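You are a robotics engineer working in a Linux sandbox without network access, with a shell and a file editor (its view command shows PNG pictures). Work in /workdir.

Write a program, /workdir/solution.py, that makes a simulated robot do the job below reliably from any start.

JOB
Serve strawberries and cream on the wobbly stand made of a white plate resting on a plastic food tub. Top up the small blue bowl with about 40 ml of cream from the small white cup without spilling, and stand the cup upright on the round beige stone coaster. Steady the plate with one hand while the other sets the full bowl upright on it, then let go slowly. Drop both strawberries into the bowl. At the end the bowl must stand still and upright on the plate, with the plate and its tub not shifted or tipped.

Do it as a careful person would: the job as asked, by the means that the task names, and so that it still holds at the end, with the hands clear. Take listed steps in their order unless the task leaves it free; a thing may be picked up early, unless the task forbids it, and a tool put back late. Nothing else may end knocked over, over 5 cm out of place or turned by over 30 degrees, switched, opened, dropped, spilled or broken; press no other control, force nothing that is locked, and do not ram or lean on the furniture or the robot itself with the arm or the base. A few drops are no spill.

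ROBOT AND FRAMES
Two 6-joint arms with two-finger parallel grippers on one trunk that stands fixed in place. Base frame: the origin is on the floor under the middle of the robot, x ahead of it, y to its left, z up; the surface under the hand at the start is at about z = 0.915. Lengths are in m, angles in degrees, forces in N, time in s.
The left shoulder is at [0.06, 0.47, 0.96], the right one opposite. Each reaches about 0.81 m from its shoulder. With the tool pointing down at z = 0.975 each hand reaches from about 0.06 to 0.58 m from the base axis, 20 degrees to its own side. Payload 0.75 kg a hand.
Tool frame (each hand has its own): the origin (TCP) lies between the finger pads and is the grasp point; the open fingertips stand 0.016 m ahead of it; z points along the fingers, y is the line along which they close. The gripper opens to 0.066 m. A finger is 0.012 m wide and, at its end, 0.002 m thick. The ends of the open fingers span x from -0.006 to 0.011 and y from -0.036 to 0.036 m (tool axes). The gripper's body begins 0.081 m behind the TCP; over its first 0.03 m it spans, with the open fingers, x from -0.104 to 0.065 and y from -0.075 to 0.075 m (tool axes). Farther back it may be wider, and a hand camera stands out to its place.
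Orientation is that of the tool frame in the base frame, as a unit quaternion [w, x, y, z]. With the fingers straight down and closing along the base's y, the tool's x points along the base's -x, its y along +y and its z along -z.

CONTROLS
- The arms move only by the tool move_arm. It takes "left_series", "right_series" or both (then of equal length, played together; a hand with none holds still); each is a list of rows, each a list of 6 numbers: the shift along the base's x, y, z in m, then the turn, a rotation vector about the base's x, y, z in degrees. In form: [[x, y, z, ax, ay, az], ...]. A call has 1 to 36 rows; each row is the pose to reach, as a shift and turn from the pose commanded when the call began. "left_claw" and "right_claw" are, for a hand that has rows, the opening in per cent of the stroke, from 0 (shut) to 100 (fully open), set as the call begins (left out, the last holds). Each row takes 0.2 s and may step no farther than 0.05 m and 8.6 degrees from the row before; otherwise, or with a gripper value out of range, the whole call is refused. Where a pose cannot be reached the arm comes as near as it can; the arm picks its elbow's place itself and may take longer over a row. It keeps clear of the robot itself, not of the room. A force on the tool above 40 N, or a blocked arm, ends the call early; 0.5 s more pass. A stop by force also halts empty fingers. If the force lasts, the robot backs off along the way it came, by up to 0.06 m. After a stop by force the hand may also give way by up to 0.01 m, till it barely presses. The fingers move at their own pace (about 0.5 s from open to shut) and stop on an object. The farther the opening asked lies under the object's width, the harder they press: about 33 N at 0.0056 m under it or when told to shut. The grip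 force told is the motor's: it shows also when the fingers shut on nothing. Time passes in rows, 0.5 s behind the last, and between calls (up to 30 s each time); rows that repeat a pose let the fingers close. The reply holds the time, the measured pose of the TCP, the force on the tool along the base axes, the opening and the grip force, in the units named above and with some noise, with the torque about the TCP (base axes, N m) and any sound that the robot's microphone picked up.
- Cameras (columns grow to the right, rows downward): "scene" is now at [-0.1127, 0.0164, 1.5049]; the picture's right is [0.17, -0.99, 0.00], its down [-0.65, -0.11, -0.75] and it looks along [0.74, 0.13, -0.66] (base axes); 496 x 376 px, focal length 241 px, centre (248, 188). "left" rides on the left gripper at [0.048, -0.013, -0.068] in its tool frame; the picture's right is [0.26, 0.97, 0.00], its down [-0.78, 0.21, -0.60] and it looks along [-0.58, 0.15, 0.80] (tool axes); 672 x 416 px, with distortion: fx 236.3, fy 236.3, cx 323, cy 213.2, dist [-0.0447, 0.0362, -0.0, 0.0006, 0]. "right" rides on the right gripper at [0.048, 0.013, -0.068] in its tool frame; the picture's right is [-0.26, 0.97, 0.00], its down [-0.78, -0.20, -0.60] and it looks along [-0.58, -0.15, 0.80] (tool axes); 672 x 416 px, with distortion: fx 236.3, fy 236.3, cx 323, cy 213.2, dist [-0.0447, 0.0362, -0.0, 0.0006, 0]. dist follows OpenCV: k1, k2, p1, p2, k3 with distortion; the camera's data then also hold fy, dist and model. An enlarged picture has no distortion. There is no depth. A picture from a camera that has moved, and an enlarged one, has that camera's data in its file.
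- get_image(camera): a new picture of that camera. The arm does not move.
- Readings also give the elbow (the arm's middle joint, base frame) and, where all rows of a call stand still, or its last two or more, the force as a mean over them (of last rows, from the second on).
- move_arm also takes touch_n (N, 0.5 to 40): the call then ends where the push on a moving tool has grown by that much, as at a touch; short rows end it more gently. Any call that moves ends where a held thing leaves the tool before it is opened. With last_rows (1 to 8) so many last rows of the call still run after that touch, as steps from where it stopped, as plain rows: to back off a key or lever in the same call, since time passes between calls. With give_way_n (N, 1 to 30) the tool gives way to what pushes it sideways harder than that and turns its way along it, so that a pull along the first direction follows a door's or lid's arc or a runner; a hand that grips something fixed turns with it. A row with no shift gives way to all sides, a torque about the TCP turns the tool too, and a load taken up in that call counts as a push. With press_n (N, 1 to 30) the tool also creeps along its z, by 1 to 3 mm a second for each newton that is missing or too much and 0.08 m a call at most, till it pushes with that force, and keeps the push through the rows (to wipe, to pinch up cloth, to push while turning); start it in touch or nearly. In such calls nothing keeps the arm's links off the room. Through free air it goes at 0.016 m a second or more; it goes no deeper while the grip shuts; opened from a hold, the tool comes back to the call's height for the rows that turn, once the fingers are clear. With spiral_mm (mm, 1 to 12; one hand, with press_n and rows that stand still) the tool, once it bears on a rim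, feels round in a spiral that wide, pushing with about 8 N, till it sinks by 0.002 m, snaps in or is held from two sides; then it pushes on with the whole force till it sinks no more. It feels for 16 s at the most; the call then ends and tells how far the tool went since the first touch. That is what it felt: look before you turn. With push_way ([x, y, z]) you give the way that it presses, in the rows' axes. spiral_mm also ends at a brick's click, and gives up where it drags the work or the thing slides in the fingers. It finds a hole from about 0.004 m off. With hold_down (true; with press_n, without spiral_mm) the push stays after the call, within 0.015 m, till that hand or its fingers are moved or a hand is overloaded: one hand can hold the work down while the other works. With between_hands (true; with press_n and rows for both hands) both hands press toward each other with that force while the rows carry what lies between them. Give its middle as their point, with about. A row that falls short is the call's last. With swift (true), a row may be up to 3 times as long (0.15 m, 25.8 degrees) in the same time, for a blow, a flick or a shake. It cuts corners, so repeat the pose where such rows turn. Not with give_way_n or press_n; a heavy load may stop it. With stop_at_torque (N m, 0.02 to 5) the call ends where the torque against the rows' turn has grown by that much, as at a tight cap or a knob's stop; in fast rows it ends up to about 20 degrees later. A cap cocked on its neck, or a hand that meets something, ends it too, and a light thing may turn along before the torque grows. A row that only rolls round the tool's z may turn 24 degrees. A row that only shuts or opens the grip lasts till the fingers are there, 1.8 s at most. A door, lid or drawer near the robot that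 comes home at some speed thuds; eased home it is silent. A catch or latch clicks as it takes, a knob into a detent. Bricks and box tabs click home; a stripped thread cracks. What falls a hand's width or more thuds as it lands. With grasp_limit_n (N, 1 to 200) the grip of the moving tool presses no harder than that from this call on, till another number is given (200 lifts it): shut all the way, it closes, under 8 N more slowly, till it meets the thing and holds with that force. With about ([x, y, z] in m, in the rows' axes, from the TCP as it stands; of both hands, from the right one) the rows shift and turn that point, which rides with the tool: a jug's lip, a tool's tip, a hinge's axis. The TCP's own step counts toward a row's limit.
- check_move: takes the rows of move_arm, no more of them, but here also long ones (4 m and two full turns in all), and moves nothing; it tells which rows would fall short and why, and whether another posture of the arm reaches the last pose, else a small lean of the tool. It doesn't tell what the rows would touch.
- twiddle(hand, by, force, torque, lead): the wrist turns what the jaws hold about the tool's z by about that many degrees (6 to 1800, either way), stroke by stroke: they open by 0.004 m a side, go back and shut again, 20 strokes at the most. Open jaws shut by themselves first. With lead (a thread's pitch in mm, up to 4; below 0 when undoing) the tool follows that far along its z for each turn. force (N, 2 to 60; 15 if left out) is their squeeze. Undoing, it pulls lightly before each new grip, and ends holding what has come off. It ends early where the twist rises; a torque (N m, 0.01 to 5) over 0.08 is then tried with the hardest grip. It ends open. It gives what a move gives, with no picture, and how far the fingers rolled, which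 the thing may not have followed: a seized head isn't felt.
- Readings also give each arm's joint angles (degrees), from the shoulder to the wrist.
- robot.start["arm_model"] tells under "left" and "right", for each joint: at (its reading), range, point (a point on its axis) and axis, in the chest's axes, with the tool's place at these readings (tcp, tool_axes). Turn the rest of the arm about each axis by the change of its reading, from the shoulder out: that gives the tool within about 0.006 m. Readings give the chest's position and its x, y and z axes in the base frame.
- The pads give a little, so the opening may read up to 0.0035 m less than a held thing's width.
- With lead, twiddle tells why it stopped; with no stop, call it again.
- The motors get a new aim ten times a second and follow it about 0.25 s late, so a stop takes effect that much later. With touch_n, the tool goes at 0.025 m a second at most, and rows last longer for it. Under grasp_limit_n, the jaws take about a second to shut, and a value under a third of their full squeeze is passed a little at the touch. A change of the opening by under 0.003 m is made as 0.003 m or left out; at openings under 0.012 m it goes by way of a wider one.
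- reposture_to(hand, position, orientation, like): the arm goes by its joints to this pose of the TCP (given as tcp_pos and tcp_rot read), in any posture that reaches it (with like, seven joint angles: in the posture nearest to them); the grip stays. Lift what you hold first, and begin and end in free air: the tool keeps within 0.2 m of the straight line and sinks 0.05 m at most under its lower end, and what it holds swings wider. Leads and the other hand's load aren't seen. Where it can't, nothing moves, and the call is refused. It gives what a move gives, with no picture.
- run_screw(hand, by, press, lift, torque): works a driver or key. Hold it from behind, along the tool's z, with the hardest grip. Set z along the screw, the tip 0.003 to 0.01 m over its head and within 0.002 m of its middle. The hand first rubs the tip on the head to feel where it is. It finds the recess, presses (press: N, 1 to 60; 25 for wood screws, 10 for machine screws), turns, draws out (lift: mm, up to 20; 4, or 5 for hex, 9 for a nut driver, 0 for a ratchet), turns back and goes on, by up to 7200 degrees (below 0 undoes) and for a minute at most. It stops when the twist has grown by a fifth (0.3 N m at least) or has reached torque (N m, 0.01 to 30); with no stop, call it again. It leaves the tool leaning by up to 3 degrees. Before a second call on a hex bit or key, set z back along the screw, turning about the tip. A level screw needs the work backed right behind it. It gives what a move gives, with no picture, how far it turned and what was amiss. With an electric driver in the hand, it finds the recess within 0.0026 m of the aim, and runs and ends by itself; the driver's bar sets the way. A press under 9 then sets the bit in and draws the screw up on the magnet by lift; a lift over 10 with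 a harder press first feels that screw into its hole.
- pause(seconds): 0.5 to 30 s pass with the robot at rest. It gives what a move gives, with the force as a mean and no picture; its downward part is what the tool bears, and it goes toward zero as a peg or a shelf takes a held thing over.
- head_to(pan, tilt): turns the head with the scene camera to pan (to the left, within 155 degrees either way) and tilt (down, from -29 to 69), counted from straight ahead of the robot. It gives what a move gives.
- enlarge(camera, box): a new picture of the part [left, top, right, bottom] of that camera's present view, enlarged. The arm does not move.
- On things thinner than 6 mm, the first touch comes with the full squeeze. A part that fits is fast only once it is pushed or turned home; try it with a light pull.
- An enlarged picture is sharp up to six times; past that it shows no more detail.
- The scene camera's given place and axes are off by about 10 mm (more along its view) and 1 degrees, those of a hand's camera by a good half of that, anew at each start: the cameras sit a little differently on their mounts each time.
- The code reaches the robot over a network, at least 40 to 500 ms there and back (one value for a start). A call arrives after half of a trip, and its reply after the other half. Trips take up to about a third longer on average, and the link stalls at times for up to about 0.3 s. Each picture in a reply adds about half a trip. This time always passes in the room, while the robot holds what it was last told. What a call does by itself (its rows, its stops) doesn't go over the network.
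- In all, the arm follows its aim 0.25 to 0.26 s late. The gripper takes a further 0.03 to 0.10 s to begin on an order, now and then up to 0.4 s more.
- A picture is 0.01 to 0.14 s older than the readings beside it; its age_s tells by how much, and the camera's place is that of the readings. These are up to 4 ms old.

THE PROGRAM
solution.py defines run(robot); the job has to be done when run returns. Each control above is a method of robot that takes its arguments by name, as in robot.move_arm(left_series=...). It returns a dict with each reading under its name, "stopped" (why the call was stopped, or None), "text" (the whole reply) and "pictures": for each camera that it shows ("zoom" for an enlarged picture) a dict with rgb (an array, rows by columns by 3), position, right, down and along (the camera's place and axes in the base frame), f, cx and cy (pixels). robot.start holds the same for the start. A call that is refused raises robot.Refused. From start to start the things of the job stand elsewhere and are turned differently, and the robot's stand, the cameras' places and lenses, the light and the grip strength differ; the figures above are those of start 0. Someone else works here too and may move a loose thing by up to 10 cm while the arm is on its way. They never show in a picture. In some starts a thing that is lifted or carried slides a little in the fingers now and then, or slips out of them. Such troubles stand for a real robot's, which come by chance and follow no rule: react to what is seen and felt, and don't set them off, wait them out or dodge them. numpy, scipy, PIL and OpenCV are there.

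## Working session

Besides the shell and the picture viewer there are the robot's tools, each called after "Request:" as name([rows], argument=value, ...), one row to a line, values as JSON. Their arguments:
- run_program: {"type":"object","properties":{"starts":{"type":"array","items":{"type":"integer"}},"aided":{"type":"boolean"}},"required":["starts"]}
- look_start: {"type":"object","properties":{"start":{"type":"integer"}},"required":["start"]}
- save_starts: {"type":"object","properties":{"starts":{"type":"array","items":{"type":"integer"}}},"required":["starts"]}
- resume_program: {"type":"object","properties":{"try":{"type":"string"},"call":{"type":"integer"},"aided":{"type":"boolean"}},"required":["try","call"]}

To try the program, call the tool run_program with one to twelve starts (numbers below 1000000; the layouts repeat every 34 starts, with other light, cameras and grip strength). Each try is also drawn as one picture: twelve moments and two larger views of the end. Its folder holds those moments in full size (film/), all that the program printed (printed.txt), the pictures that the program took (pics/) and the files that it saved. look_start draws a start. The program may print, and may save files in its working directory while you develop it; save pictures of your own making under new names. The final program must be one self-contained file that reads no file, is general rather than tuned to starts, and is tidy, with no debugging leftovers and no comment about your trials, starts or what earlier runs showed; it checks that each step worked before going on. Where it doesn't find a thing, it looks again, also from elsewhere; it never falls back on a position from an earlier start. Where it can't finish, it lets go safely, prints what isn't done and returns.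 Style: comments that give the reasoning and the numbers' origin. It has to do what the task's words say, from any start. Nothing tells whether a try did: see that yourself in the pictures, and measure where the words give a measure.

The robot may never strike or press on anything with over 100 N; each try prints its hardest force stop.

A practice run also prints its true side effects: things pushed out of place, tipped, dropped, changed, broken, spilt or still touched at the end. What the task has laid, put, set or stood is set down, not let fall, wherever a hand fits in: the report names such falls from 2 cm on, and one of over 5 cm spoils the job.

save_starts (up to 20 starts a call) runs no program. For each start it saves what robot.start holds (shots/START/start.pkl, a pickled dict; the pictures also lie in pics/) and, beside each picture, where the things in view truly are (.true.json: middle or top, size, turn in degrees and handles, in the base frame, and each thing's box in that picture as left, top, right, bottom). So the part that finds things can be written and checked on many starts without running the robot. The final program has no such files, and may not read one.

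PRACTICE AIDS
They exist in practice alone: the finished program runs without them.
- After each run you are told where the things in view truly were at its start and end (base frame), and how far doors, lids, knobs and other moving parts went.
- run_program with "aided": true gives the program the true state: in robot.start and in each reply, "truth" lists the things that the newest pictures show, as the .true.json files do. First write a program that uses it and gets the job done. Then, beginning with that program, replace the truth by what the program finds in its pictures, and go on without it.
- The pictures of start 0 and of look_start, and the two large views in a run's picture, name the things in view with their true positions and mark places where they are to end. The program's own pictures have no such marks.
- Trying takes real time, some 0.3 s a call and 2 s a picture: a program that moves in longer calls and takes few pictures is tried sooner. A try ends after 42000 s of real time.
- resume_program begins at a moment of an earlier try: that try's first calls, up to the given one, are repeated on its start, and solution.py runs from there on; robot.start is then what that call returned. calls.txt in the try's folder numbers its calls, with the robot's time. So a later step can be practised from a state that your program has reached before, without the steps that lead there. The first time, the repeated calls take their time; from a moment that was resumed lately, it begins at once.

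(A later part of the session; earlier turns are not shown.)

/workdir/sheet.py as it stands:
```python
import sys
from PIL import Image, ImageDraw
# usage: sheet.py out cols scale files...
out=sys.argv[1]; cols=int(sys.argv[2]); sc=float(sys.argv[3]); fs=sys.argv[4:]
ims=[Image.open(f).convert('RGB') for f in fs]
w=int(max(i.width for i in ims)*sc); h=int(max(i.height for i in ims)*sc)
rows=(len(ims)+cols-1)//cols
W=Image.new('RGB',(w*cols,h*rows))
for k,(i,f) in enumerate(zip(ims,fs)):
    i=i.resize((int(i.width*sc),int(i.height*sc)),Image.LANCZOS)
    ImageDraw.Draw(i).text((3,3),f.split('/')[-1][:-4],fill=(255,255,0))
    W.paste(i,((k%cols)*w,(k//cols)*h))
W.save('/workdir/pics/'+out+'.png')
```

```bash
cd /workdir && python3 sheet.py a 3 1 runs/030_start116/f004_seek_cup.jpg runs/030_start116/f044_portrait_cup.jpg runs/030_start116/f047_review_cup.jpg runs/030_start116/f042_seek_cup.jpg runs/030_start116/f089_seek_cup.jpg runs/030_start116/f091_portrait_cup.jpg; sed -n 175,290p runs/030_start116/log.txt | grep -v "sup 0.[12]" | cut -c1-170
```

```text
[ 177.7 c204]     located cup False [ 600.4 -295.4  915. ] vs truth [2.4 4.6]
[ 177.7 c205]   f115 locate_straw sup 0.91 seen 1.00 exp 1.00 score 0.35/0.35 chi 0 d [-0.1  0.  -1.1] 
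[ 177.7 c205]     located strawberry True [402.9 207.1 915. ] vs truth [2.9 7.1]
[ 177.7 c206]   f116 locate_straw sup 0.91 seen 1.00 exp 1.00 score 0.35/0.35 chi 0 d [-0.1  0.  -0.8] 
[ 177.7 c206]     located strawberry True [372.  328.4 915. ] vs truth [2.  8.4]
[ 177.7 c206] == top_up_bowl (real 722)
[ 177.7 c207]   f117 locate_cup sup 0.61 seen 1.00 exp 1.00 score 0.22/0.19 chi 2 d [-1.2  0.5  3. ] 
[ 177.7 c209]   f118 seek_cup sup 0.60 seen 1.00 exp 1.00 score 0.21/0.07 chi 2 d [-16.7   5.    2.9] 
[ 182.7 c216]   f122 seek_cup sup 0.55 seen 1.00 exp 1.00 score 0.19/0.08 chi 4 d [-13.9   4.5   3.9] 
[ 187.1 c223]   f126 seek_cup sup 0.61 seen 1.00 exp 1.00 score 0.22/0.04 chi 2 d [-20.7   5.3   2.5] 
[ 191.0 c230]   f130 seek_cup sup 0.63 seen 1.00 exp 1.00 score 0.23/0.07 chi 3 d [-17.1   5.7   3. ] 
[ 194.8 c235]     located cup False [ 600.4 -295.4  915. ] vs truth [2.4 4.6]
[ 194.8 c235] == overlook right plate (real 791)
[ 194.8 c235]     pick merit 0.73
[ 196.2 c236]     grip r 0.0660 -> 0.066 0.1 tcp [ 198.2 -526.1 1141.9]
[ 203.4 c237]     travel r to [ 258.2  -84.2 1149.6] [30. 80.] q [ 66.  15.  53.  -6. 104.  34.] miss [1.1 0.9 0.7] learnt [[-0.1, 0.1], [-0.0, -0.1]]
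[ 203.4 c238]   f134 review_plate sup 0.85 seen 0.84 exp 0.84 score 0.28/0.28 chi 0 d [ 0.3  0.1 -0.5] 
[ 203.4 c239]   f135 sight_plate sup 0.95 seen 0.90 exp 0.89 score 0.33/0.17 chi 0 d [-3.6  0.4 -0.5] [ 0.5  0.   0.1 -1.1  0.3  0.4]
[ 203.4 c239]     r error [-3.7 -5.2 -1.5] [ 0.3  0.1  0.1 -0.2 -1.   1.4] tcp [ 255.3  -82.9 1150.1] [25. 80.]
[ 203.4 c245] == tuck right (real 837)
[ 214.1 c246]     travel r to [ 194.6 -525.5 1141.7] [-21.  90.] q [-20. -37. 106.   0. 111.   0.] miss [0.2 1.3 0.8] learnt [[-0.2, 0.2], [-0.1, 0.1]]
[ 214.1 c246] == overlook left plate (real 859)
[ 214.1 c246]     pick merit 0.68
[ 215.4 c247]     grip l 0.0660 -> 0.066 0.1 tcp [ 199.6  522.5 1145.1]
[ 222.3 c248]     travel l to [ 318.8   95.2 1149.5] [-68.  80.] q [-55.  17.  50.  -3. 103.  12.] miss [-1.1 -1.4  0.5] learnt [[0.1, 0.1], [-0.0, -0.1]]
[ 222.3 c249]   f141 calibrate sup 1.00 seen 1.00 exp 1.00 score 0.39/0.28 chi 0 d [-0.7  1.3  2.5] [-0.  -0.   0.1]
[ 222.3 c250]   f142 review_plate sup 0.94 seen 1.00 exp 1.00 score 0.36/0.36 chi 0 d [ 0.3  0.1 -0.5] 
[ 222.3 c251]   f143 sight_plate sup 0.96 seen 0.87 exp 0.90 score 0.32/0.03 chi 0 d [2.5 5.1 1.3] [ 0.2 -0.2 -0.1 -1.8  1.4 -1. ]
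[ 222.3 c251]     l error [2.5 5.1 1.3] [ 0.2 -0.2 -0.1 -1.8  1.4 -1. ] tcp [ 312.8  100.4 1153.1] [-81.  80.]
[ 222.3 c253]   f144 seek_cup sup 0.84 seen 1.00 exp 1.00 score 0.29/0.02 chi 5 d [-15.1  25.4   3.9] 
[ 222.3 c253] == tuck left (real 901)
[ 231.4 c254]     travel l to [ 200.8  525.5 1144.5] [21. 90.] q [ 20. -37. 106.  -0. 111.   0.] miss [ 1.4  1.5 -0.1] learnt [[-0.2, 0.2], [-0.1, 0.1]]
[ 231.4 c254] == read_level bowl  (real 925)
[ 231.4 c255]   f145 portrait_bowl sup 0.93 seen 1.00 exp 1.00 score 0.34/0.33 chi 0 d [ 0.2 -0.   1. ] 
[ 231.4 c255]     look_into bowl 0.026877090913959435
[ 231.4 c255]     LEVEL bowl 26.88
[ 231.4 c255] == read_level cup  (real 926)
[ 231.4 c256]   f146 portrait_cup sup 0.60 seen 1.00 exp 1.00 score 0.22/0.04 chi 3 d [-2.  -4.1  3.3] 
[ 231.4 c256] == introduce right (real 927)
[ 231.4 c256] == overlook right cup (real 927)
[ 231.4 c256]     pick merit 0.52
[ 233.2 c257]     grip r 0.0660 -> 0.066 0.0 tcp [ 193.5 -524.1 1141.7]
[ 243.7 c259]     travel r to [ 447.9 -191.  1087.8] [-23.  70.] q [ 43.  19.  61. -18.  92.  64.] miss [-0.  -1.1 -1.3] learnt [[-0.1, 0.3], [0.1, -0.2]]
[ 243.7 c260]   f147 review_coast sup 0.96 seen 0.86 exp 0.84 score 0.30/0.28 chi 1 d [-0.4  0.2  2.1] 
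[ 243.7 c261]   f148 review_bowl sup 0.95 seen 1.00 exp 1.00 score 0.35/0.35 chi 0 d [-0.3  0.2  1.4] 
[ 243.7 c262]   f149 review_cup sup 0.69 seen 0.74 exp 0.75 score 0.18/0.03 chi 0 d [-0.  -5.   1.3] 
[ 243.7 c263]   f150 sight_cup sup 0.90 seen 1.00 exp 1.00 score 0.32/0.06 chi 0 d [ 3.3 -1.3  0.2] [ 0.1 -0.1 -0.1  1.2  0.3 -1.1]
[ 243.7 c263]     r error [-0.3 -6.5 -1.3] [ 0.4  0.   0.   1.  -0.7  0.3] tcp [ 447.  -190.9 1086.2] [-21.  71.]
[ 243.7 c263] == tuck right (real 972)
[ 252.3 c264]     travel r to [ 197.9 -526.8 1141.9] [-21.  90.] q [-20. -37. 106.  -0. 111.  -0.] miss [-0.6 -1.1  0.5] learnt [[-0.0, 0.3], [0.2, -0.2]]
[ 252.3 c264]     look_into cup 0.030684696803189308
[ 252.3 c264]     LEVEL cup 30.68
[ 252.3 c264] == make_room_to_pour (real 995)
[ 252.3 c264] == take_cup (real 999)
[ 252.3 c264] == introduce right (real 999)
[ 252.3 c264]     pick merit -0.25
[ 252.3 c264] == approach right cup     (real 1002)
[ 260.6 c265]     grip r 0.0660 -> 0.066 0.1 tcp [ 197.5 -527.7 1141.7]
[ 273.6 c267]     travel r to [ 543.1 -246.3 1000.9] [-38.  36.] q [ 43.  28.  77. -56.  73.  96.] miss [-1.2  1.1 -0.6] learnt [[-0.1, 0.6], [-0.0, -0.0]]
[ 273.6 c268]   f151 review_coast sup 0.96 seen 0.56 exp 0.56 score 0.19/0.19 chi 1 d [-0.4  0.2  1.9] 
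[ 273.6 c269]   f152 review_bowl sup 0.93 seen 1.00 exp 1.00 score 0.34/0.34 chi 1 d [-0.4  0.4  1.5] 
[ 273.6 c270]   f153 review_cup sup 0.44 seen 0.12 exp 0.00 score 0.02/0.00 chi 1 d [-29.1   1.4  -0.1] 
[ 273.6 c272]   f154 sight_cup sup 0.78 seen 1.00 exp 1.00 score 0.27/0.08 chi 0 d [ 2.5  1.2 -0.4] [ 0.2  0.1 -0.2 -0.1 -0.6  1.6]
[ 273.6 c272]     r error [ 2.1 -5.4 -1.7] [ 0.6  0.1 -0.1  0.9 -1.2  1.9] tcp [ 544.6 -241.  1000.6] [-36.  36.]
[ 280.0 c273]     line r to [ 565.6 -263.5  980.3] [-38.  36.] miss [ 0.6  1.2 -0.2] [ 0.5 -0.3  0.4]
[ 280.0 c274]   f155 sight_cup sup 0.74 seen 1.00 exp 1.00 score 0.25/0.24 chi 0 d [ 0.4 -0.8 -0. ] [ 0.1 -0.   0.   0.  -0.1 -0.1]
[ 280.0 c274]     r error [ 2.5 -6.2 -1.7] [ 0.7  0.1 -0.1  0.9 -1.4  1.8] tcp [ 565.7 -262.1  981.1] [-36.  36.]
[ 283.5 c275]     line r to [ 581.6 -275.8  965.6] [-38.  36.] miss [-1.7  0.9 -3.6] [-0.3  0.3  0.2]
[ 284.7 c276]     line r to [ 581.6 -275.8  965.6] [-38.  36.] miss [ 0.  -0.9 -1.9] [0.1 0.3 0.2]
[ 284.7 c277]   f156 sight_cup sup 0.68 seen 1.00 exp 1.00 score 0.20/0.20 chi 2 d [ 0.6 -0.7 -0.2] [-0.1  0.1 -0.3  0.4 -0.1  0.1]
[ 284.7 c277]     r error [ 3.2 -6.9 -2. ] [ 0.6  0.2 -0.4  1.3 -1.4  1.9] tcp [ 582.5 -276.8  964.1] [-37.  37.]
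[ 286.9 c278]     line r to [ 581.6 -275.8  965.6] [-38.  36.] miss [ 0.8 -0.3  1.6] [ 0.3  0.  -0.4]
[ 288.1 c279]     line r to [ 581.6 -275.8  965.6] [-38.  36.] miss [ 0.8 -0.1  1.1] [ 0.2 -0.3 -0.2]
[ 288.1 c280]   f157 sight_cup sup 0.73 seen 1.00 exp 1.00 score 0.23/0.23 chi 1 d [0.8 0.6 0.2] [-0.  -0.1  0.   0.2  0.  -0.4]
[ 288.1 c280]     r error [ 3.9 -6.3 -1.8] [ 0.6  0.2 -0.4  1.5 -1.4  1.5] tcp [ 581.8 -275.9  967.8] [-38.  36.]
[ 291.1 c281]     line r to [ 600.9 -290.6  948. ] [-38.  36.] miss [ 0.   0.1 -1.7] [ 0.   0.1 -0.2]
[ 292.4 c282]     line r to [ 600.9 -290.6  948. ] [-38.  36.] miss [ 0.2 -0.8 -1. ] [-0.1 -0.   0.3]
[ 294.6 c283]       truth toothpick cup [ 597. -301.  940.] tilt 0
[ 294.6 c283]     grip r 0.0000 -> 0.057 32.8 tcp [ 601.  -291.4  946.9]
[ 298.1 c285]       truth toothpick cup [ 596. -301.  980.] tilt 1
[ 298.1 c285]     line r to [ 601.  -291.5  991.9] [-37.  36.] miss [-1.2 -0.4 -5.2] [-0.   0.6 -0.2]
[ 298.1 c286]   f158 fit_load sup 0.93 seen 0.74 exp 0.69 score 0.25/0.14 chi 1 d [-0.5  1.3 -2.4] [ 0.1 -1.8  0.2]
[ 298.1 c286]     load 0.057 slid 1.9 firm True [27.2 -0.9 19.9] foot [ 598.7 -292.6  954. ] axis [ 2.1 -1. ]
[ 298.1 c286] == pour  (real 1156)
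[ 298.1 c286]     pick merit -1.08
[ 298.1 c286] == carry_to right bowl   (real 1157)
[ 298.1 c286] == vantage right bowl   (real 1157)
[ 298.1 c286]     pick merit -0.58
[ 300.9 c287]       truth toothpick cup [ 596. -299.  981.] tilt 2
[ 300.9 c287]     line r to [ 599.4 -291.9  987.7] [-38.  34.] miss [-0.   1.5  0.6] [0.1 0.1 0.2]
[ 305.8 c288]       truth toothpick cup [ 479. -248. 1078.] tilt 2
[ 310.6 c289]       truth toothpick cup [ 351. -184. 1034.] tilt 3
[ 310.6 c289]     travel r to [ 350.2 -176.8 1040.7] [-20.  34.] q [ 70.   7. 102. -57.  80. 106.] miss [ 0.5 -0.5  0.8] learnt [[-0.5, 0.4], [-0.2, 0.2]]
[ 310.6 c290]   f159 review_coast sup 0.98 seen 0.67 exp 0.65 score 0.23/0.23 chi 0 d [ 1.5 -0.2  0.8] 
[ 310.6 c291]   f160 review_bowl sup 1.00 seen 0.16 exp 0.15 score 0.06/0.06 chi 0 d [ 1.2 -0.9  0. ] 
[ 310.6 c292]       truth toothpick cup [ 351. -184. 1033.] tilt 3
```

View /workdir/pics/a.png

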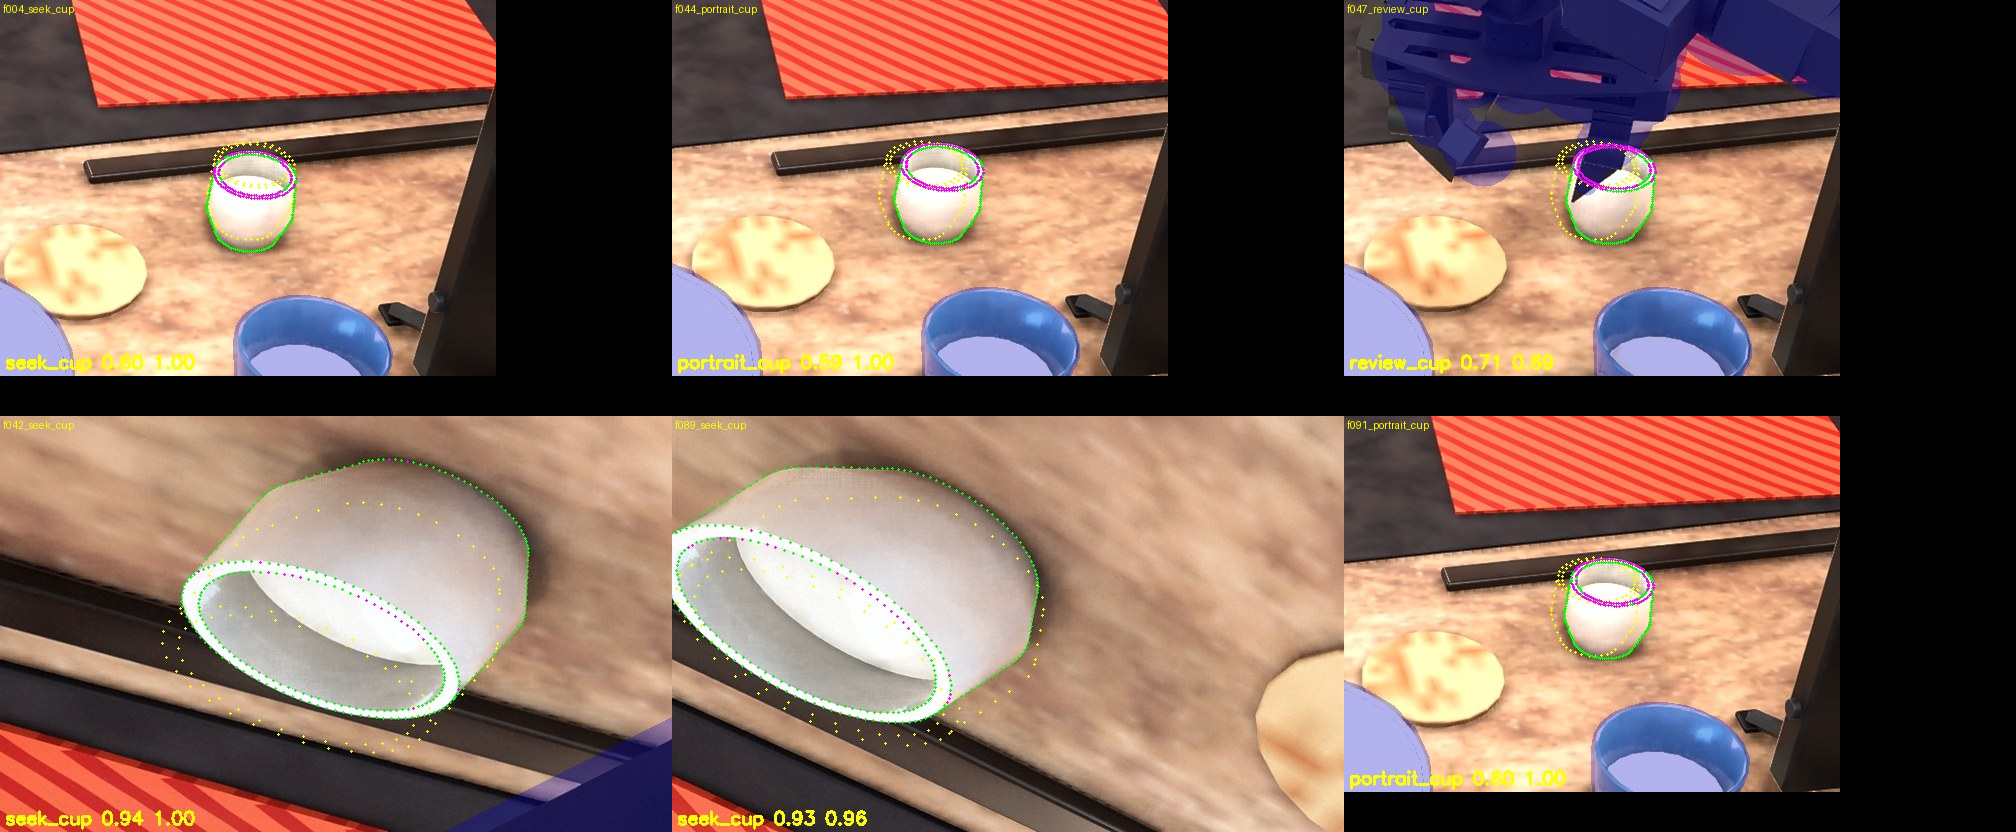

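```bash
cd /workdir && sed -n 1,300p runs/030_start67/log.txt | grep -v "sup 0.[012]" | grep -v "line r\|truth " | cut -c1-150 | head -190
```

```text
[   0.0 c0] == survey (real 0)
[  12.3 c10]   f001 seek_plate sup 0.96 seen 1.00 exp 1.00 score 0.37/0.00 chi 7 d [38.9 -5.7 -1.6] [ 0.   0.1  0.7 -2.3  0. ]
[  12.3 c13]   f003 seek_coast sup 0.96 seen 0.87 exp 1.00 score 0.30/0.02 chi 1 d [-22.2  -0.3   1.5] 
[  12.3 c15]   f004 seek_bowl sup 0.88 seen 0.99 exp 1.00 score 0.31/0.06 chi 0 d [-4.7  5.7  1.3] 
[  12.3 c17]   f005 seek_cup sup 0.55 seen 1.00 exp 1.00 score 0.20/0.10 chi 4 d [-9.2  4.6  3.7] 
[  20.5 c24]   f009 seek_cup sup 0.58 seen 1.00 exp 1.00 score 0.20/0.10 chi 3 d [-17.    8.2   3.2] 
[  20.5 c25]   f010 seek_cup sup 0.54 seen 1.00 exp 1.00 score 0.20/0.06 chi 5 d [13.8 -7.3  4.1] 
[  25.4 c31]   f013 seek_cup sup 0.56 seen 1.00 exp 1.00 score 0.20/0.20 chi 2 d [-4.2  2.4  2.7] 
[  25.4 c34]   f016 seek_cup sup 0.56 seen 1.00 exp 1.00 score 0.20/0.05 chi 3 d [-35.9  18.3   2.5] 
[  30.0 c38]   f017 seek_cup sup 0.55 seen 1.00 exp 1.00 score 0.20/0.20 chi 6 d [-8.6  4.7  4.7] 
[  34.5 c45]   f021 seek_straw sup 0.91 seen 1.00 exp 1.00 score 0.35/0.11 chi 0 d [ 9.9  5.  -1. ] 
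[  34.5 c47]   f022 seek_straw sup 0.92 seen 1.00 exp 1.00 score 0.35/0.12 chi 0 d [ 8.6  4.2 -1.2] 
[  34.5 c49]   f023 find_television sup 0.90 seen 1.00 exp 1.00 score 0.34/0.15 chi 0 d [5.  6.2 0. ] 
[  34.5 c49]     tv [  -3.9 -306. ] head [-0.   0.  -2.1] [ 2.2 -0.7  0.7]
[  34.5 c51]   f024 seek_cup sup 0.54 seen 1.00 exp 1.00 score 0.20/0.10 chi 4 d [-9.2  4.6  3.8] 
[  42.3 c58]   f028 seek_cup sup 0.55 seen 1.00 exp 1.00 score 0.19/0.05 chi 3 d [-9.7  0.4  3.6] 
[  47.3 c65]   f032 seek_cup sup 0.55 seen 1.00 exp 1.00 score 0.20/0.05 chi 2 d [-12.3   2.5   2.7] 
[  52.0 c72]   f036 seek_cup sup 0.54 seen 1.00 exp 1.00 score 0.20/0.20 chi 5 d [-8.6  4.7  4.6] 
[  56.5 c77] == overlook right plate (real 213)
[  56.5 c77]     pick merit 0.74
[  58.1 c78]     grip r 0.0660 -> 0.0659 0.1 tcp [ 195.8 -520.2 1145.1]
[  64.8 c79]     travel r to [ 301.6 -144.7 1149.3] [53. 80.] q [54.  5. 67. -0. 98.  1.] miss [0.3 1.  1.4] learnt [[0.0, 0.0], [0.1, -0.0]]
[  64.8 c80]   f040 calibrate sup 1.00 seen 1.00 exp 1.00 score 0.39/0.18 chi 0 d [-2.8  0.5 -1.1] [ 0.1 -0.1 -0.2]
[  64.8 c81]   f041 review_plate sup 0.93 seen 1.00 exp 1.00 score 0.36/0.36 chi 0 d [ 0.2 -0.  -0.3] 
[  64.8 c82]   f042 review_bowl sup 0.85 seen 0.93 exp 0.90 score 0.28/0.28 chi 0 d [ 0.5 -0.2  0.4] 
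[  64.8 c83]   f043 sight_plate sup 0.98 seen 0.92 exp 0.94 score 0.35/0.05 chi 1 d [11.9 -7.3  1.4] [-0.4 -0.2 -0.2  0.9  0.3  1.6]
[  64.8 c83]     r error [11.9 -7.3  1.4] [-0.4 -0.2 -0.2  0.9  0.3  1.6] tcp [ 312.8 -150.6 1154.5] [57. 79.]
[  64.8 c85]   f044 seek_cup sup 0.84 seen 0.58 exp 0.60 score 0.15/0.03 chi 2 d [-17.8   1.4   2.6] 
[  64.8 c85] == tuck right (real 260)
[  74.6 c86]     travel r to [ 210.1 -527.6 1144.6] [-21.  90.] q [-20. -37. 106.   0. 111.  -0.] miss [ 0.3 -0.4  0.2] learnt [[-0.1, 0.1], [0.0, 0.1
[  74.6 c86] == top_up_bowl (real 288)
[  74.6 c86] == read_level bowl  (real 288)
[  74.6 c87]   f045 portrait_bowl sup 0.87 seen 0.99 exp 0.98 score 0.30/0.30 chi 0 d [-0.1 -0.   1.3] 
[  74.6 c87]     look_into bowl 0.02697276215323367
[  74.6 c87]     LEVEL bowl 26.97
[  74.6 c87] == read_level cup  (real 289)
[  74.6 c88]   f046 portrait_cup sup 0.57 seen 1.00 exp 1.00 score 0.20/0.03 chi 4 d [8.5 3.2 3.7] 
[  74.6 c88] == introduce right (real 291)
[  74.6 c88] == overlook right cup (real 291)
[  74.6 c88]     pick merit 0.31
[  76.7 c89]     grip r 0.0660 -> 0.0659 0.1 tcp [ 210.2 -527.9 1144.6]
[  88.7 c91]     travel r to [ 497.9 -214.8 1054.5] [-45.  60.] q [ 43.  27.  59. -30.  93.  86.] miss [-1.5  1.1 -3.3] learnt [[-0.1, 0.1], [-0.1, -0
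[  88.7 c92]   f047 review_cup sup 0.58 seen 0.73 exp 0.85 score 0.15/0.02 chi 1 d [10.9  2.   1.6] 
[  88.7 c94]   f048 seek_cup sup 0.55 seen 0.74 exp 0.68 score 0.14/0.06 chi 1 d [-7.1  3.6  1.8] 
[  88.7 c95]   f049 sight_cup sup 0.94 seen 1.00 exp 1.00 score 0.35/0.04 chi 0 d [-0.7  1.3 -0.4] [ 0.1  0.2  0.2  0.1  0.7 -0.7]
[  88.7 c95]     r error [11.1 -6.   1.1] [-0.3  0.  -0.   0.9  1.   0.8] tcp [ 493.3 -214.2 1048. ] [-48.  60.]
[  88.7 c95] == tuck right (real 351)
[  98.7 c96]     travel r to [ 209.4 -526.3 1144.3] [-21.  90.] q [-20. -37. 106.  -0. 111.  -0.] miss [-1.2 -0.7  1.4] learnt [[0.2, 0.1], [0.1, -0.3
[  98.7 c96]     look_into cup None
[  98.7 c96] TROUBLE in read_level the cream's level in the cup does not show
[  98.7 c96] == take_stock (real 380)
[  98.7 c96] == tuck left (real 380)
[  98.7 c96] == tuck right (real 380)
[  98.7 c97]   f050 locate_plate sup 0.95 seen 1.00 exp 1.00 score 0.36/0.36 chi 0 d [-0.1 -0.   0.1] 
[  98.7 c98]   f051 locate_coast sup 1.00 seen 0.87 exp 0.86 score 0.32/0.32 chi 1 d [-0.2  0.   1.5] 
[  98.7 c99]   f052 locate_bowl sup 0.88 seen 0.95 exp 0.95 score 0.29/0.29 chi 0 d [-0.2  0.   1.4] 
[  98.7 c100]   f053 locate_cup sup 0.58 seen 1.00 exp 1.00 score 0.20/0.02 chi 3 d [8.7 3.2 3.6] 
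[  98.7 c102]   f054 seek_cup sup 0.54 seen 1.00 exp 1.00 score 0.19/0.10 chi 4 d [-9.2  4.5  3.8] 
[ 104.4 c109]   f058 seek_cup sup 0.54 seen 1.00 exp 1.00 score 0.19/0.05 chi 4 d [-9.6  0.5  3.7] 
[ 109.2 c116]   f062 seek_cup sup 0.56 seen 1.00 exp 1.00 score 0.20/0.05 chi 2 d [-12.3   2.5   2.7] 
[ 113.7 c123]   f066 seek_cup sup 0.54 seen 1.00 exp 1.00 score 0.20/0.20 chi 6 d [-8.6  4.7  4.7] 
[ 118.3 c129]   f070 locate_straw sup 0.93 seen 1.00 exp 1.00 score 0.36/0.36 chi 0 d [-0.2  0.  -1.2] 
[ 118.3 c130]   f071 locate_straw sup 0.91 seen 1.00 exp 1.00 score 0.35/0.35 chi 0 d [-0.1 -0.1 -1. ] 
[ 118.3 c130] == top_up_bowl (real 470)
[ 118.3 c131]   f072 locate_cup sup 0.60 seen 1.00 exp 1.00 score 0.21/0.02 chi 3 d [8.7 3.1 3.5] 
[ 118.3 c133]   f073 seek_cup sup 0.55 seen 1.00 exp 1.00 score 0.19/0.10 chi 3 d [-9.2  4.5  3.6] 
[ 124.2 c140]   f077 seek_cup sup 0.55 seen 1.00 exp 1.00 score 0.19/0.05 chi 3 d [-9.6  0.4  3.6] 
[ 129.1 c147]   f081 seek_cup sup 0.56 seen 1.00 exp 1.00 score 0.20/0.20 chi 2 d [-4.2  2.4  2.6] 
[ 133.7 c154]   f085 seek_cup sup 0.54 seen 1.00 exp 1.00 score 0.20/0.20 chi 5 d [-8.4  4.5  4.6] 
[ 138.3 c159] == overlook right plate (real 555)
[ 138.3 c159]     pick merit 0.73
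[ 139.9 c160]     grip r 0.0660 -> 0.0659 0.0 tcp [ 206.5 -526.4 1145.2]
[ 147.0 c161]     travel r to [ 332.2 -172.6 1149.3] [68. 80.] q [ 48.   4.  68.   3.  98. -19.] miss [-0.1  0.7 -0.8] learnt [[0.2, 0.1], [0.0, -0.3]
[ 147.0 c162]   f089 review_plate sup 0.91 seen 1.00 exp 1.00 score 0.35/0.35 chi 0 d [ 0.1 -0.   0. ] 
[ 147.0 c163]   f090 review_bowl sup 0.87 seen 0.99 exp 0.98 score 0.31/0.31 chi 1 d [ 0.  -0.   1.4] 
[ 147.0 c164]   f091 sight_plate sup 0.96 seen 0.98 exp 0.94 score 0.36/0.04 chi 0 d [ 1.3 -3.7  0.5] [-0.1 -0.2 -0.1  0.3 -0.9  0.6]
[ 147.0 c164]     r error [12.5 -9.8  1.6] [-0.4 -0.1 -0.1  1.2  0.1  1.5] tcp [ 335.2 -171.9 1151.7] [67. 79.]
[ 147.0 c169] == tuck right (real 602)
[ 158.5 c170]     travel r to [ 210.7 -530.1 1144.8] [-21.  90.] q [-20. -37. 106.   0. 111.  -0.] miss [ 0.7 -0.1  0.5] learnt [[0.1, 0.1], [-0.0, -0
[ 158.5 c170] == overlook left plate (real 626)
[ 158.5 c170]     pick merit 0.55
[ 159.8 c171]     grip l 0.0660 -> 0.0659 0.1 tcp [ 195.1  518.6 1142.7]
[ 167.7 c172]     travel l to [ 250.7   19.  1120.4] [-30.  70.] q [-72.  18.  57.  14.  90. -41.] miss [ 1.1 -0.1  0.8] learnt [[-0.1, -0.0], [0.0, 0
[ 167.7 c173]   f096 calibrate sup 0.96 seen 1.00 exp 1.00 score 0.36/0.11 chi 1 d [ 3.  -2.2  3.6] [-0.1 -0.1  0.2]
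[ 167.7 c174]   f097 review_plate sup 0.85 seen 0.62 exp 0.62 score 0.20/0.20 chi 0 d [ 0.3 -0.1 -0.2] 
[ 167.7 c175]   f098 review_bowl sup 0.86 seen 0.99 exp 0.98 score 0.30/0.30 chi 0 d [ 0.2 -0.1  1.3] 
[ 167.7 c176]   f099 sight_plate sup 0.78 seen 0.91 exp 0.95 score 0.27/0.09 chi 1 d [13.9  3.9 -0.3] [ 0.4  0.   0.  -1.2 -0.1 -1.6]
[ 167.7 c176]     l error [13.9  3.9 -0.3] [ 0.4  0.   0.  -1.2 -0.1 -1.6] tcp [ 264.5   22.  1119.9] [-33.  70.]
[ 167.7 c182] == tuck left (real 686)
[ 183.1 c183]     travel l to [ 212.1  524.2 1142.9] [21. 90.] q [ 20. -37. 106.  -0. 111.   0.] miss [ 0.7 -0.  -0.1] learnt [[-0.1, 0.0], [-0.0, 0.0
[ 183.1 c183] TROUBLE in top_up_bowl the cup is nowhere to be seen
[ 183.1 c183] == take_stock (real 713)
[ 183.1 c183] == tuck left (real 713)
[ 183.1 c183] == tuck right (real 713)
[ 183.1 c184]   f105 locate_plate sup 0.92 seen 1.00 exp 1.00 score 0.35/0.35 chi 0 d [ 0.  -0.   0.1] 
[ 183.1 c185]   f106 locate_coast sup 0.99 seen 0.87 exp 0.85 score 0.31/0.31 chi 1 d [-0.  -0.1  1.5] 
[ 183.1 c186]   f107 locate_bowl sup 0.87 seen 0.99 exp 0.98 score 0.31/0.31 chi 0 d [ 0.1 -0.1  1.4] 
[ 183.1 c187]   f108 locate_cup sup 0.61 seen 1.00 exp 1.00 score 0.21/0.02 chi 4 d [8.5 3.3 3.8] 
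[ 183.1 c189]   f109 seek_cup sup 0.54 seen 1.00 exp 1.00 score 0.20/0.10 chi 4 d [-9.1  4.5  3.7] 
[ 189.1 c196]   f113 seek_cup sup 0.58 seen 1.00 exp 1.00 score 0.20/0.20 chi 3 d [-1.7  0.4  3.7] 
[ 189.1 c199]   f116 seek_cup sup 0.58 seen 1.00 exp 1.00 score 0.20/0.08 chi 4 d [-33.   16.1   3.1] 
[ 194.0 c203]   f117 seek_cup sup 0.56 seen 1.00 exp 1.00 score 0.20/0.20 chi 2 d [-4.1  2.5  2.5] 
[ 198.7 c210]   f121 seek_cup sup 0.56 seen 1.00 exp 1.00 score 0.20/0.20 chi 6 d [-8.5  4.7  4.7] 
[ 203.2 c216]   f125 locate_straw sup 0.93 seen 1.00 exp 1.00 score 0.36/0.36 chi 0 d [ 0.1 -0.1 -1.2] 
[ 203.2 c217]   f126 locate_straw sup 0.90 seen 1.00 exp 1.00 score 0.34/0.34 chi 0 d [ 0.1  0.  -1. ] 
[ 203.2 c217] == top_up_bowl (real 797)
[ 203.2 c218]   f127 locate_cup sup 0.61 seen 1.00 exp 1.00 score 0.21/0.02 chi 3 d [8.6 3.1 3.6] 
[ 203.2 c220]   f128 seek_cup sup 0.54 seen 1.00 exp 1.00 score 0.19/0.10 chi 4 d [-9.4  4.6  3.8] 
[ 209.0 c227]   f132 seek_cup sup 0.56 seen 1.00 exp 1.00 score 0.20/0.06 chi 4 d [-9.6  0.4  3.7] 
[ 213.9 c234]   f136 seek_cup sup 0.56 seen 1.00 exp 1.00 score 0.20/0.20 chi 1 d [-3.8  2.2  2.3] 
[ 218.6 c241]   f140 seek_cup sup 0.54 seen 1.00 exp 1.00 score 0.19/0.19 chi 5 d [-8.6  4.6  4.6] 
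[ 222.9 c246] == overlook right plate (real 868)
[ 222.9 c246]     pick merit 0.73
[ 224.5 c247]     grip r 0.0660 -> 0.0659 0.0 tcp [ 209.9 -530.3 1144.7]
[ 231.5 c248]     travel r to [ 271.3  -90.5 1149.3] [30. 80.] q [ 66.  14.  55.  -6. 103.  34.] miss [-0.9  1.3 -0.6] learnt [[-0.0, 0.4], [-0.2, -0.
[ 231.5 c249]   f144 review_plate sup 0.93 seen 0.83 exp 0.83 score 0.29/0.29 chi 0 d [ 0.5  0.  -0.5] 
[ 231.5 c250]   f145 review_bowl sup 0.87 seen 0.82 exp 0.79 score 0.25/0.25 chi 0 d [ 0.5 -0.2  0.4] 
[ 231.5 c251]   f146 sight_plate sup 0.88 seen 0.93 exp 0.93 score 0.32/0.31 chi 0 d [-0.3  0.6  0.6] [ 0.1  0.  -0.  -0.7 -0.1 -0.8]
[ 231.5 c251]     r error [12.2 -9.2  2.1] [-0.3 -0.1 -0.1  0.5  0.   0.6] tcp [ 272.3  -87.9 1149.8] [27. 80.]
[ 231.5 c253]   f147 seek_cup sup 0.77 seen 0.82 exp 0.88 score 0.21/0.04 chi 6 d [-12.5  13.5   4.8] 
[ 231.5 c253] == tuck right (real 908)
[ 241.2 c254]     travel r to [ 210.4 -529.5 1145.3] [-21.  90.] q [-20. -37. 106.  -0. 111.  -0.] miss [-0.6  0.4 -0. ] learnt [[-0.0, 0.4], [-0.2, -
[ 241.2 c254] == read_level bowl  (real 930)
[ 241.2 c255]   f148 portrait_bowl sup 0.88 seen 0.95 exp 0.95 score 0.29/0.29 chi 0 d [-0.1  0.1  1.4] 
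[ 241.2 c255]     look_into bowl 0.026915944308957957
[ 241.2 c255]     LEVEL bowl 26.92
[ 241.2 c255] == read_level cup  (real 931)
[ 241.2 c256]   f149 portrait_cup sup 0.58 seen 1.00 exp 1.00 score 0.20/0.06 chi 4 d [ 3.2 -0.9  3.8] 
[ 241.2 c256] == introduce right (real 933)
[ 241.2 c256] == overlook right cup (real 933)
[ 241.2 c256]     pick merit 0.13
[ 243.2 c257]     grip r 0.0660 -> 0.0659 0.1 tcp [ 209.7 -529.1 1144.8]
[ 249.6 c258]     travel r to [ 382.9 -220.3 1154.4] [-23.  70.] q [ 49.   6.  67. -19.  99.  67.] miss [0.4 0.1 0.3] learnt [[0.1, 0.3], [-0.1, -0.2]
[ 249.6 c259]   f150 review_cup sup 0.67 seen 0.79 exp 0.87 score 0.18/0.06 chi 2 d [ 4.1 -1.3  2.9] 
[ 249.6 c260]   f151 sight_cup sup 0.92 seen 1.00 exp 1.00 score 0.33/0.07 chi 0 d [ 2.5 -1.5 -0.3] [ 0.   0.1  0.1  0.8  0.7 -0.8]
[ 249.6 c260]     r error [ 14.7 -10.7   1.9] [-0.3 -0.  -0.1  1.4  0.7 -0.1] tcp [ 382.9 -221.2 1152.6] [-23.  71.]
[ 249.6 c260] == tuck right (real 962)
[ 257.0 c261]     travel r to [ 213.  -531.  1145.1] [-21.  90.] q [-20. -37. 106.   0. 111.   0.] miss [0.7 0.1 0.8] learnt [[-0.1, 0.4], [-0.1, -0.1
[ 257.0 c261]     look_into cup 0.03052480054753422
[ 257.0 c261]     LEVEL cup 30.52
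[ 257.0 c261] == make_room_to_pour (real 983)
[ 257.0 c261] == take_cup (real 986)
[ 257.0 c261] == introduce right (real 986)
[ 257.0 c261]     pick merit -3.56
[ 257.0 c261] == approach right cup     (real 988)
[ 263.6 c262]     grip r 0.0660 -> 0.0659 0.0 tcp [ 212.8 -531.1 1145.1]
[ 277.1 c264]     travel r to [ 573.5 -314.6  997. ] [-52.  33.] q [ 37.  32.  74. -58.  81. 103.] miss [ 0.   1.1 -1.3] learnt [[-0.1, 0.4], [-0.2, 0
[ 277.1 c267]   f153 sight_cup sup 0.75 seen 1.00 exp 1.00 score 0.27/0.05 chi 0 d [ 2.9  2.8 -0.7] [ 0.8  0.2  0.  -0.4  0.4  1.1]
[ 277.1 c267]     r error [17.6 -7.9  1.2] [ 0.5  0.2 -0.   0.9  1.1  0.9] tcp [ 573.5 -306.1  995.5] [-52.  33.]
[ 283.7 c269]   f154 sight_cup sup 0.75 seen 1.00 exp 1.00 score 0.24/0.18 chi 3 d [-1.5 -2.   1.8] [-0.2  0.3 -0.4  0.4 -0.5  0.4]
[ 283.7 c269]     r error [ 16.1 -10.    2.9] [ 0.3  0.5 -0.4  1.3  0.7  1.3] tcp [ 592.  -339.9  978.2] [-52.  33.]
[ 286.8 c271]   f155 sight_cup sup 0.76 seen 1.00 exp 1.00 score 0.21/0.20 chi 0 d [0.6 0.8 0.4] [ 0.  -0.1  0.1  0.2  0.   0.1]
[ 286.8 c271]     r error [16.7 -9.2  3.3] [ 0.3  0.4 -0.3  1.5  0.7  1.4] tcp [ 602.6 -353.   964.7] [-53.  34.]
[ 292.0 c275]   f156 sight_cup sup 0.71 seen 1.00 exp 1.00 score 0.20/0.20 chi 0 d [-0.1  0.  -0.1] [ 0.  -0.   0.  -0.1  0.1 -0.1]
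[ 292.0 c275]     r error [16.7 -9.1  3.2] [ 0.3  0.4 -0.3  1.4  0.8  1.3] tcp [ 603.3 -355.   965.3] [-53.  33.]
[ 298.8 c278]     grip r 0.0000 -> 0.055 31.1 tcp [ 620.6 -374.1  948.5]
[ 302.4 c281]   f157 fit_load sup 0.98 seen 0.70 exp 0.69 score 0.25/0.13 chi 1 d [-0.8 -1.2 -1. ] [ 0.6 -2.  -1.3]
[ 302.4 c281]     load 0.055 slid 1.2 firm True [29.3  0.7 18.4] foot [ 619.4 -372.3  956.9] axis [ 0.6 -2.3]
[ 302.4 c281] == pour  (real 1134)
[ 302.4 c281]     pick merit -0.20
[ 302.4 c281] == carry_to right bowl   (real 1135)
[ 302.4 c281] == vantage right bowl   (real 1135)
[ 302.4 c281]     pick merit -0.77
[ 318.1 c284]     travel r to [ 281.8 -222.2 1041.6] [-0. 31.] q [ 82. -14. 128. -63.  72. 106.] miss [-0.5 -1.2  0.6] learnt [[-0.0, 0.0], [-0.1, -0.
[ 318.1 c285]   f158 review_plate sup 0.94 seen 1.00 exp 1.00 score 0.36/0.36 chi 0 d [0.  0.  0.1] 
[ 318.1 c286]   f159 review_coast sup 0.99 seen 0.87 exp 0.86 score 0.31/0.31 chi 0 d [0.2 0.1 1.3] 
[ 318.1 c287]   f160 review_bowl sup 0.87 seen 0.95 exp 0.96 score 0.29/0.29 chi 0 d [0.  0.1 1.4] 
[ 318.1 c288]   f161 fit_load sup 0.99 seen 0.72 exp 0.69 score 0.26/0.07 chi 3 d [-5.6 -0.  -4. ] [-0.5  3.5  0.7]
[ 318.1 c288] TROUBLE in check_load the cup has slid in the fingers
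[ 318.1 c288] == take_stock (real 1245)
[ 320.6 c290]   f162 fit_load sup 1.00 seen 0.72 exp 0.72 score 0.27/0.27 chi 0 d [ 0.  -0.  -0.1] [-0.  -0.1  0. ]
[ 320.6 c290]     load 0.0538 slid 8.1 firm False [33.9  0.2 24.3] foot [ 284.1 -224.2 1001.2] axis [-3.4  0.7]
[ 322.5 c291] == put_aside right (real 1257)
[ 322.5 c291] == set_down right    (real 1257)
[ 322.5 c291]     pick merit -0.50
[ 330.8 c293]     travel r to [ 362.3 -281.7 1001.7] [ 8. 35.] q [ 55. -20. 140. -71.  40.  96.] miss [ 0.  -0.  -0.1] learnt [[0.1, -0.1], [-0.1, -0.
[ 330.8 c294]   f163 fit_load sup 0.99 seen 0.73 exp 0.72 score 0.25/0.11 chi 1 d [-2.4  0.  -2.3] [-0.1 -0.9  0.2]
[ 330.8 c294]     load 0.0534 slid 11.4 firm False [36.6  0.  26.1] foot [ 362.9 -281.7  957.7] axis [0.7 0.6]
```

```bash
cd /workdir && python3 sheet.py a 3 1 runs/030_start67/f005_seek_cup.jpg runs/030_start67/f046_portrait_cup.jpg runs/030_start67/f049_sight_cup.jpg runs/030_start67/f151_sight_cup.jpg runs/030_start67/f044_seek_cup.jpg runs/030_start67/f154_sight_cup.jpg; ls runs/030_start67/pics | head -20; ls runs/030_start67/pics | wc -l; cat dev/l7.py | head -40
```

```text
000_left.json
000_left.png
000_right.json
000_right.png
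000_scene.json
000_scene.png
010_scene.json
010_scene.png
011_zoom.json
011_zoom.png
012_zoom.json
012_zoom.png
013_zoom.json
013_zoom.png
014_zoom.json
014_zoom.png
015_zoom.json
015_zoom.png
016_zoom.json
016_zoom.png
890
# before/after raw pictures at given load checks
import sys,re,glob,cv2,numpy as np
ims=[]
for key in sys.argv[1:]:
    r,c=key.split(':'); run='../runs/'+r.replace('_','_start'); c=int(c)
    calls=[int(l.split()[0]) for l in open(run+'/calls.txt') if 'enlarge' in l or 'get_image' in l]
    pic=dict(zip(calls,[f[:-5] for f in sorted(glob.glob(run+'/pics/*.json'))[3:]]))
    cs=[int(re.search(r'c(\d+)\]',l)[1]) for l in open(run+'/log.txt') if '  load 0' in l]
    cs=[x for x in cs if x in pic]
    i=cs.index(c)
    for k in cs[max(i-1,0):i+1]:
        im=cv2.imread(pic[k]+'.png'); im=cv2.resize(im,(672,416)); cv2.putText(im,f'{r}:{k}',(5,25),0,.8,(0,255,255),2); ims.append(im)
ims+=[ims[0]*0]*(-len(ims)%4)
cv2.imwrite('../pics/a.png',cv2.resize(np.vstack([np.hstack(ims[i:i+4]) for i in range(0,len(ims),4)]),None,fx=.56,fy=.56,interpolation=cv2.INTER_AREA))
```

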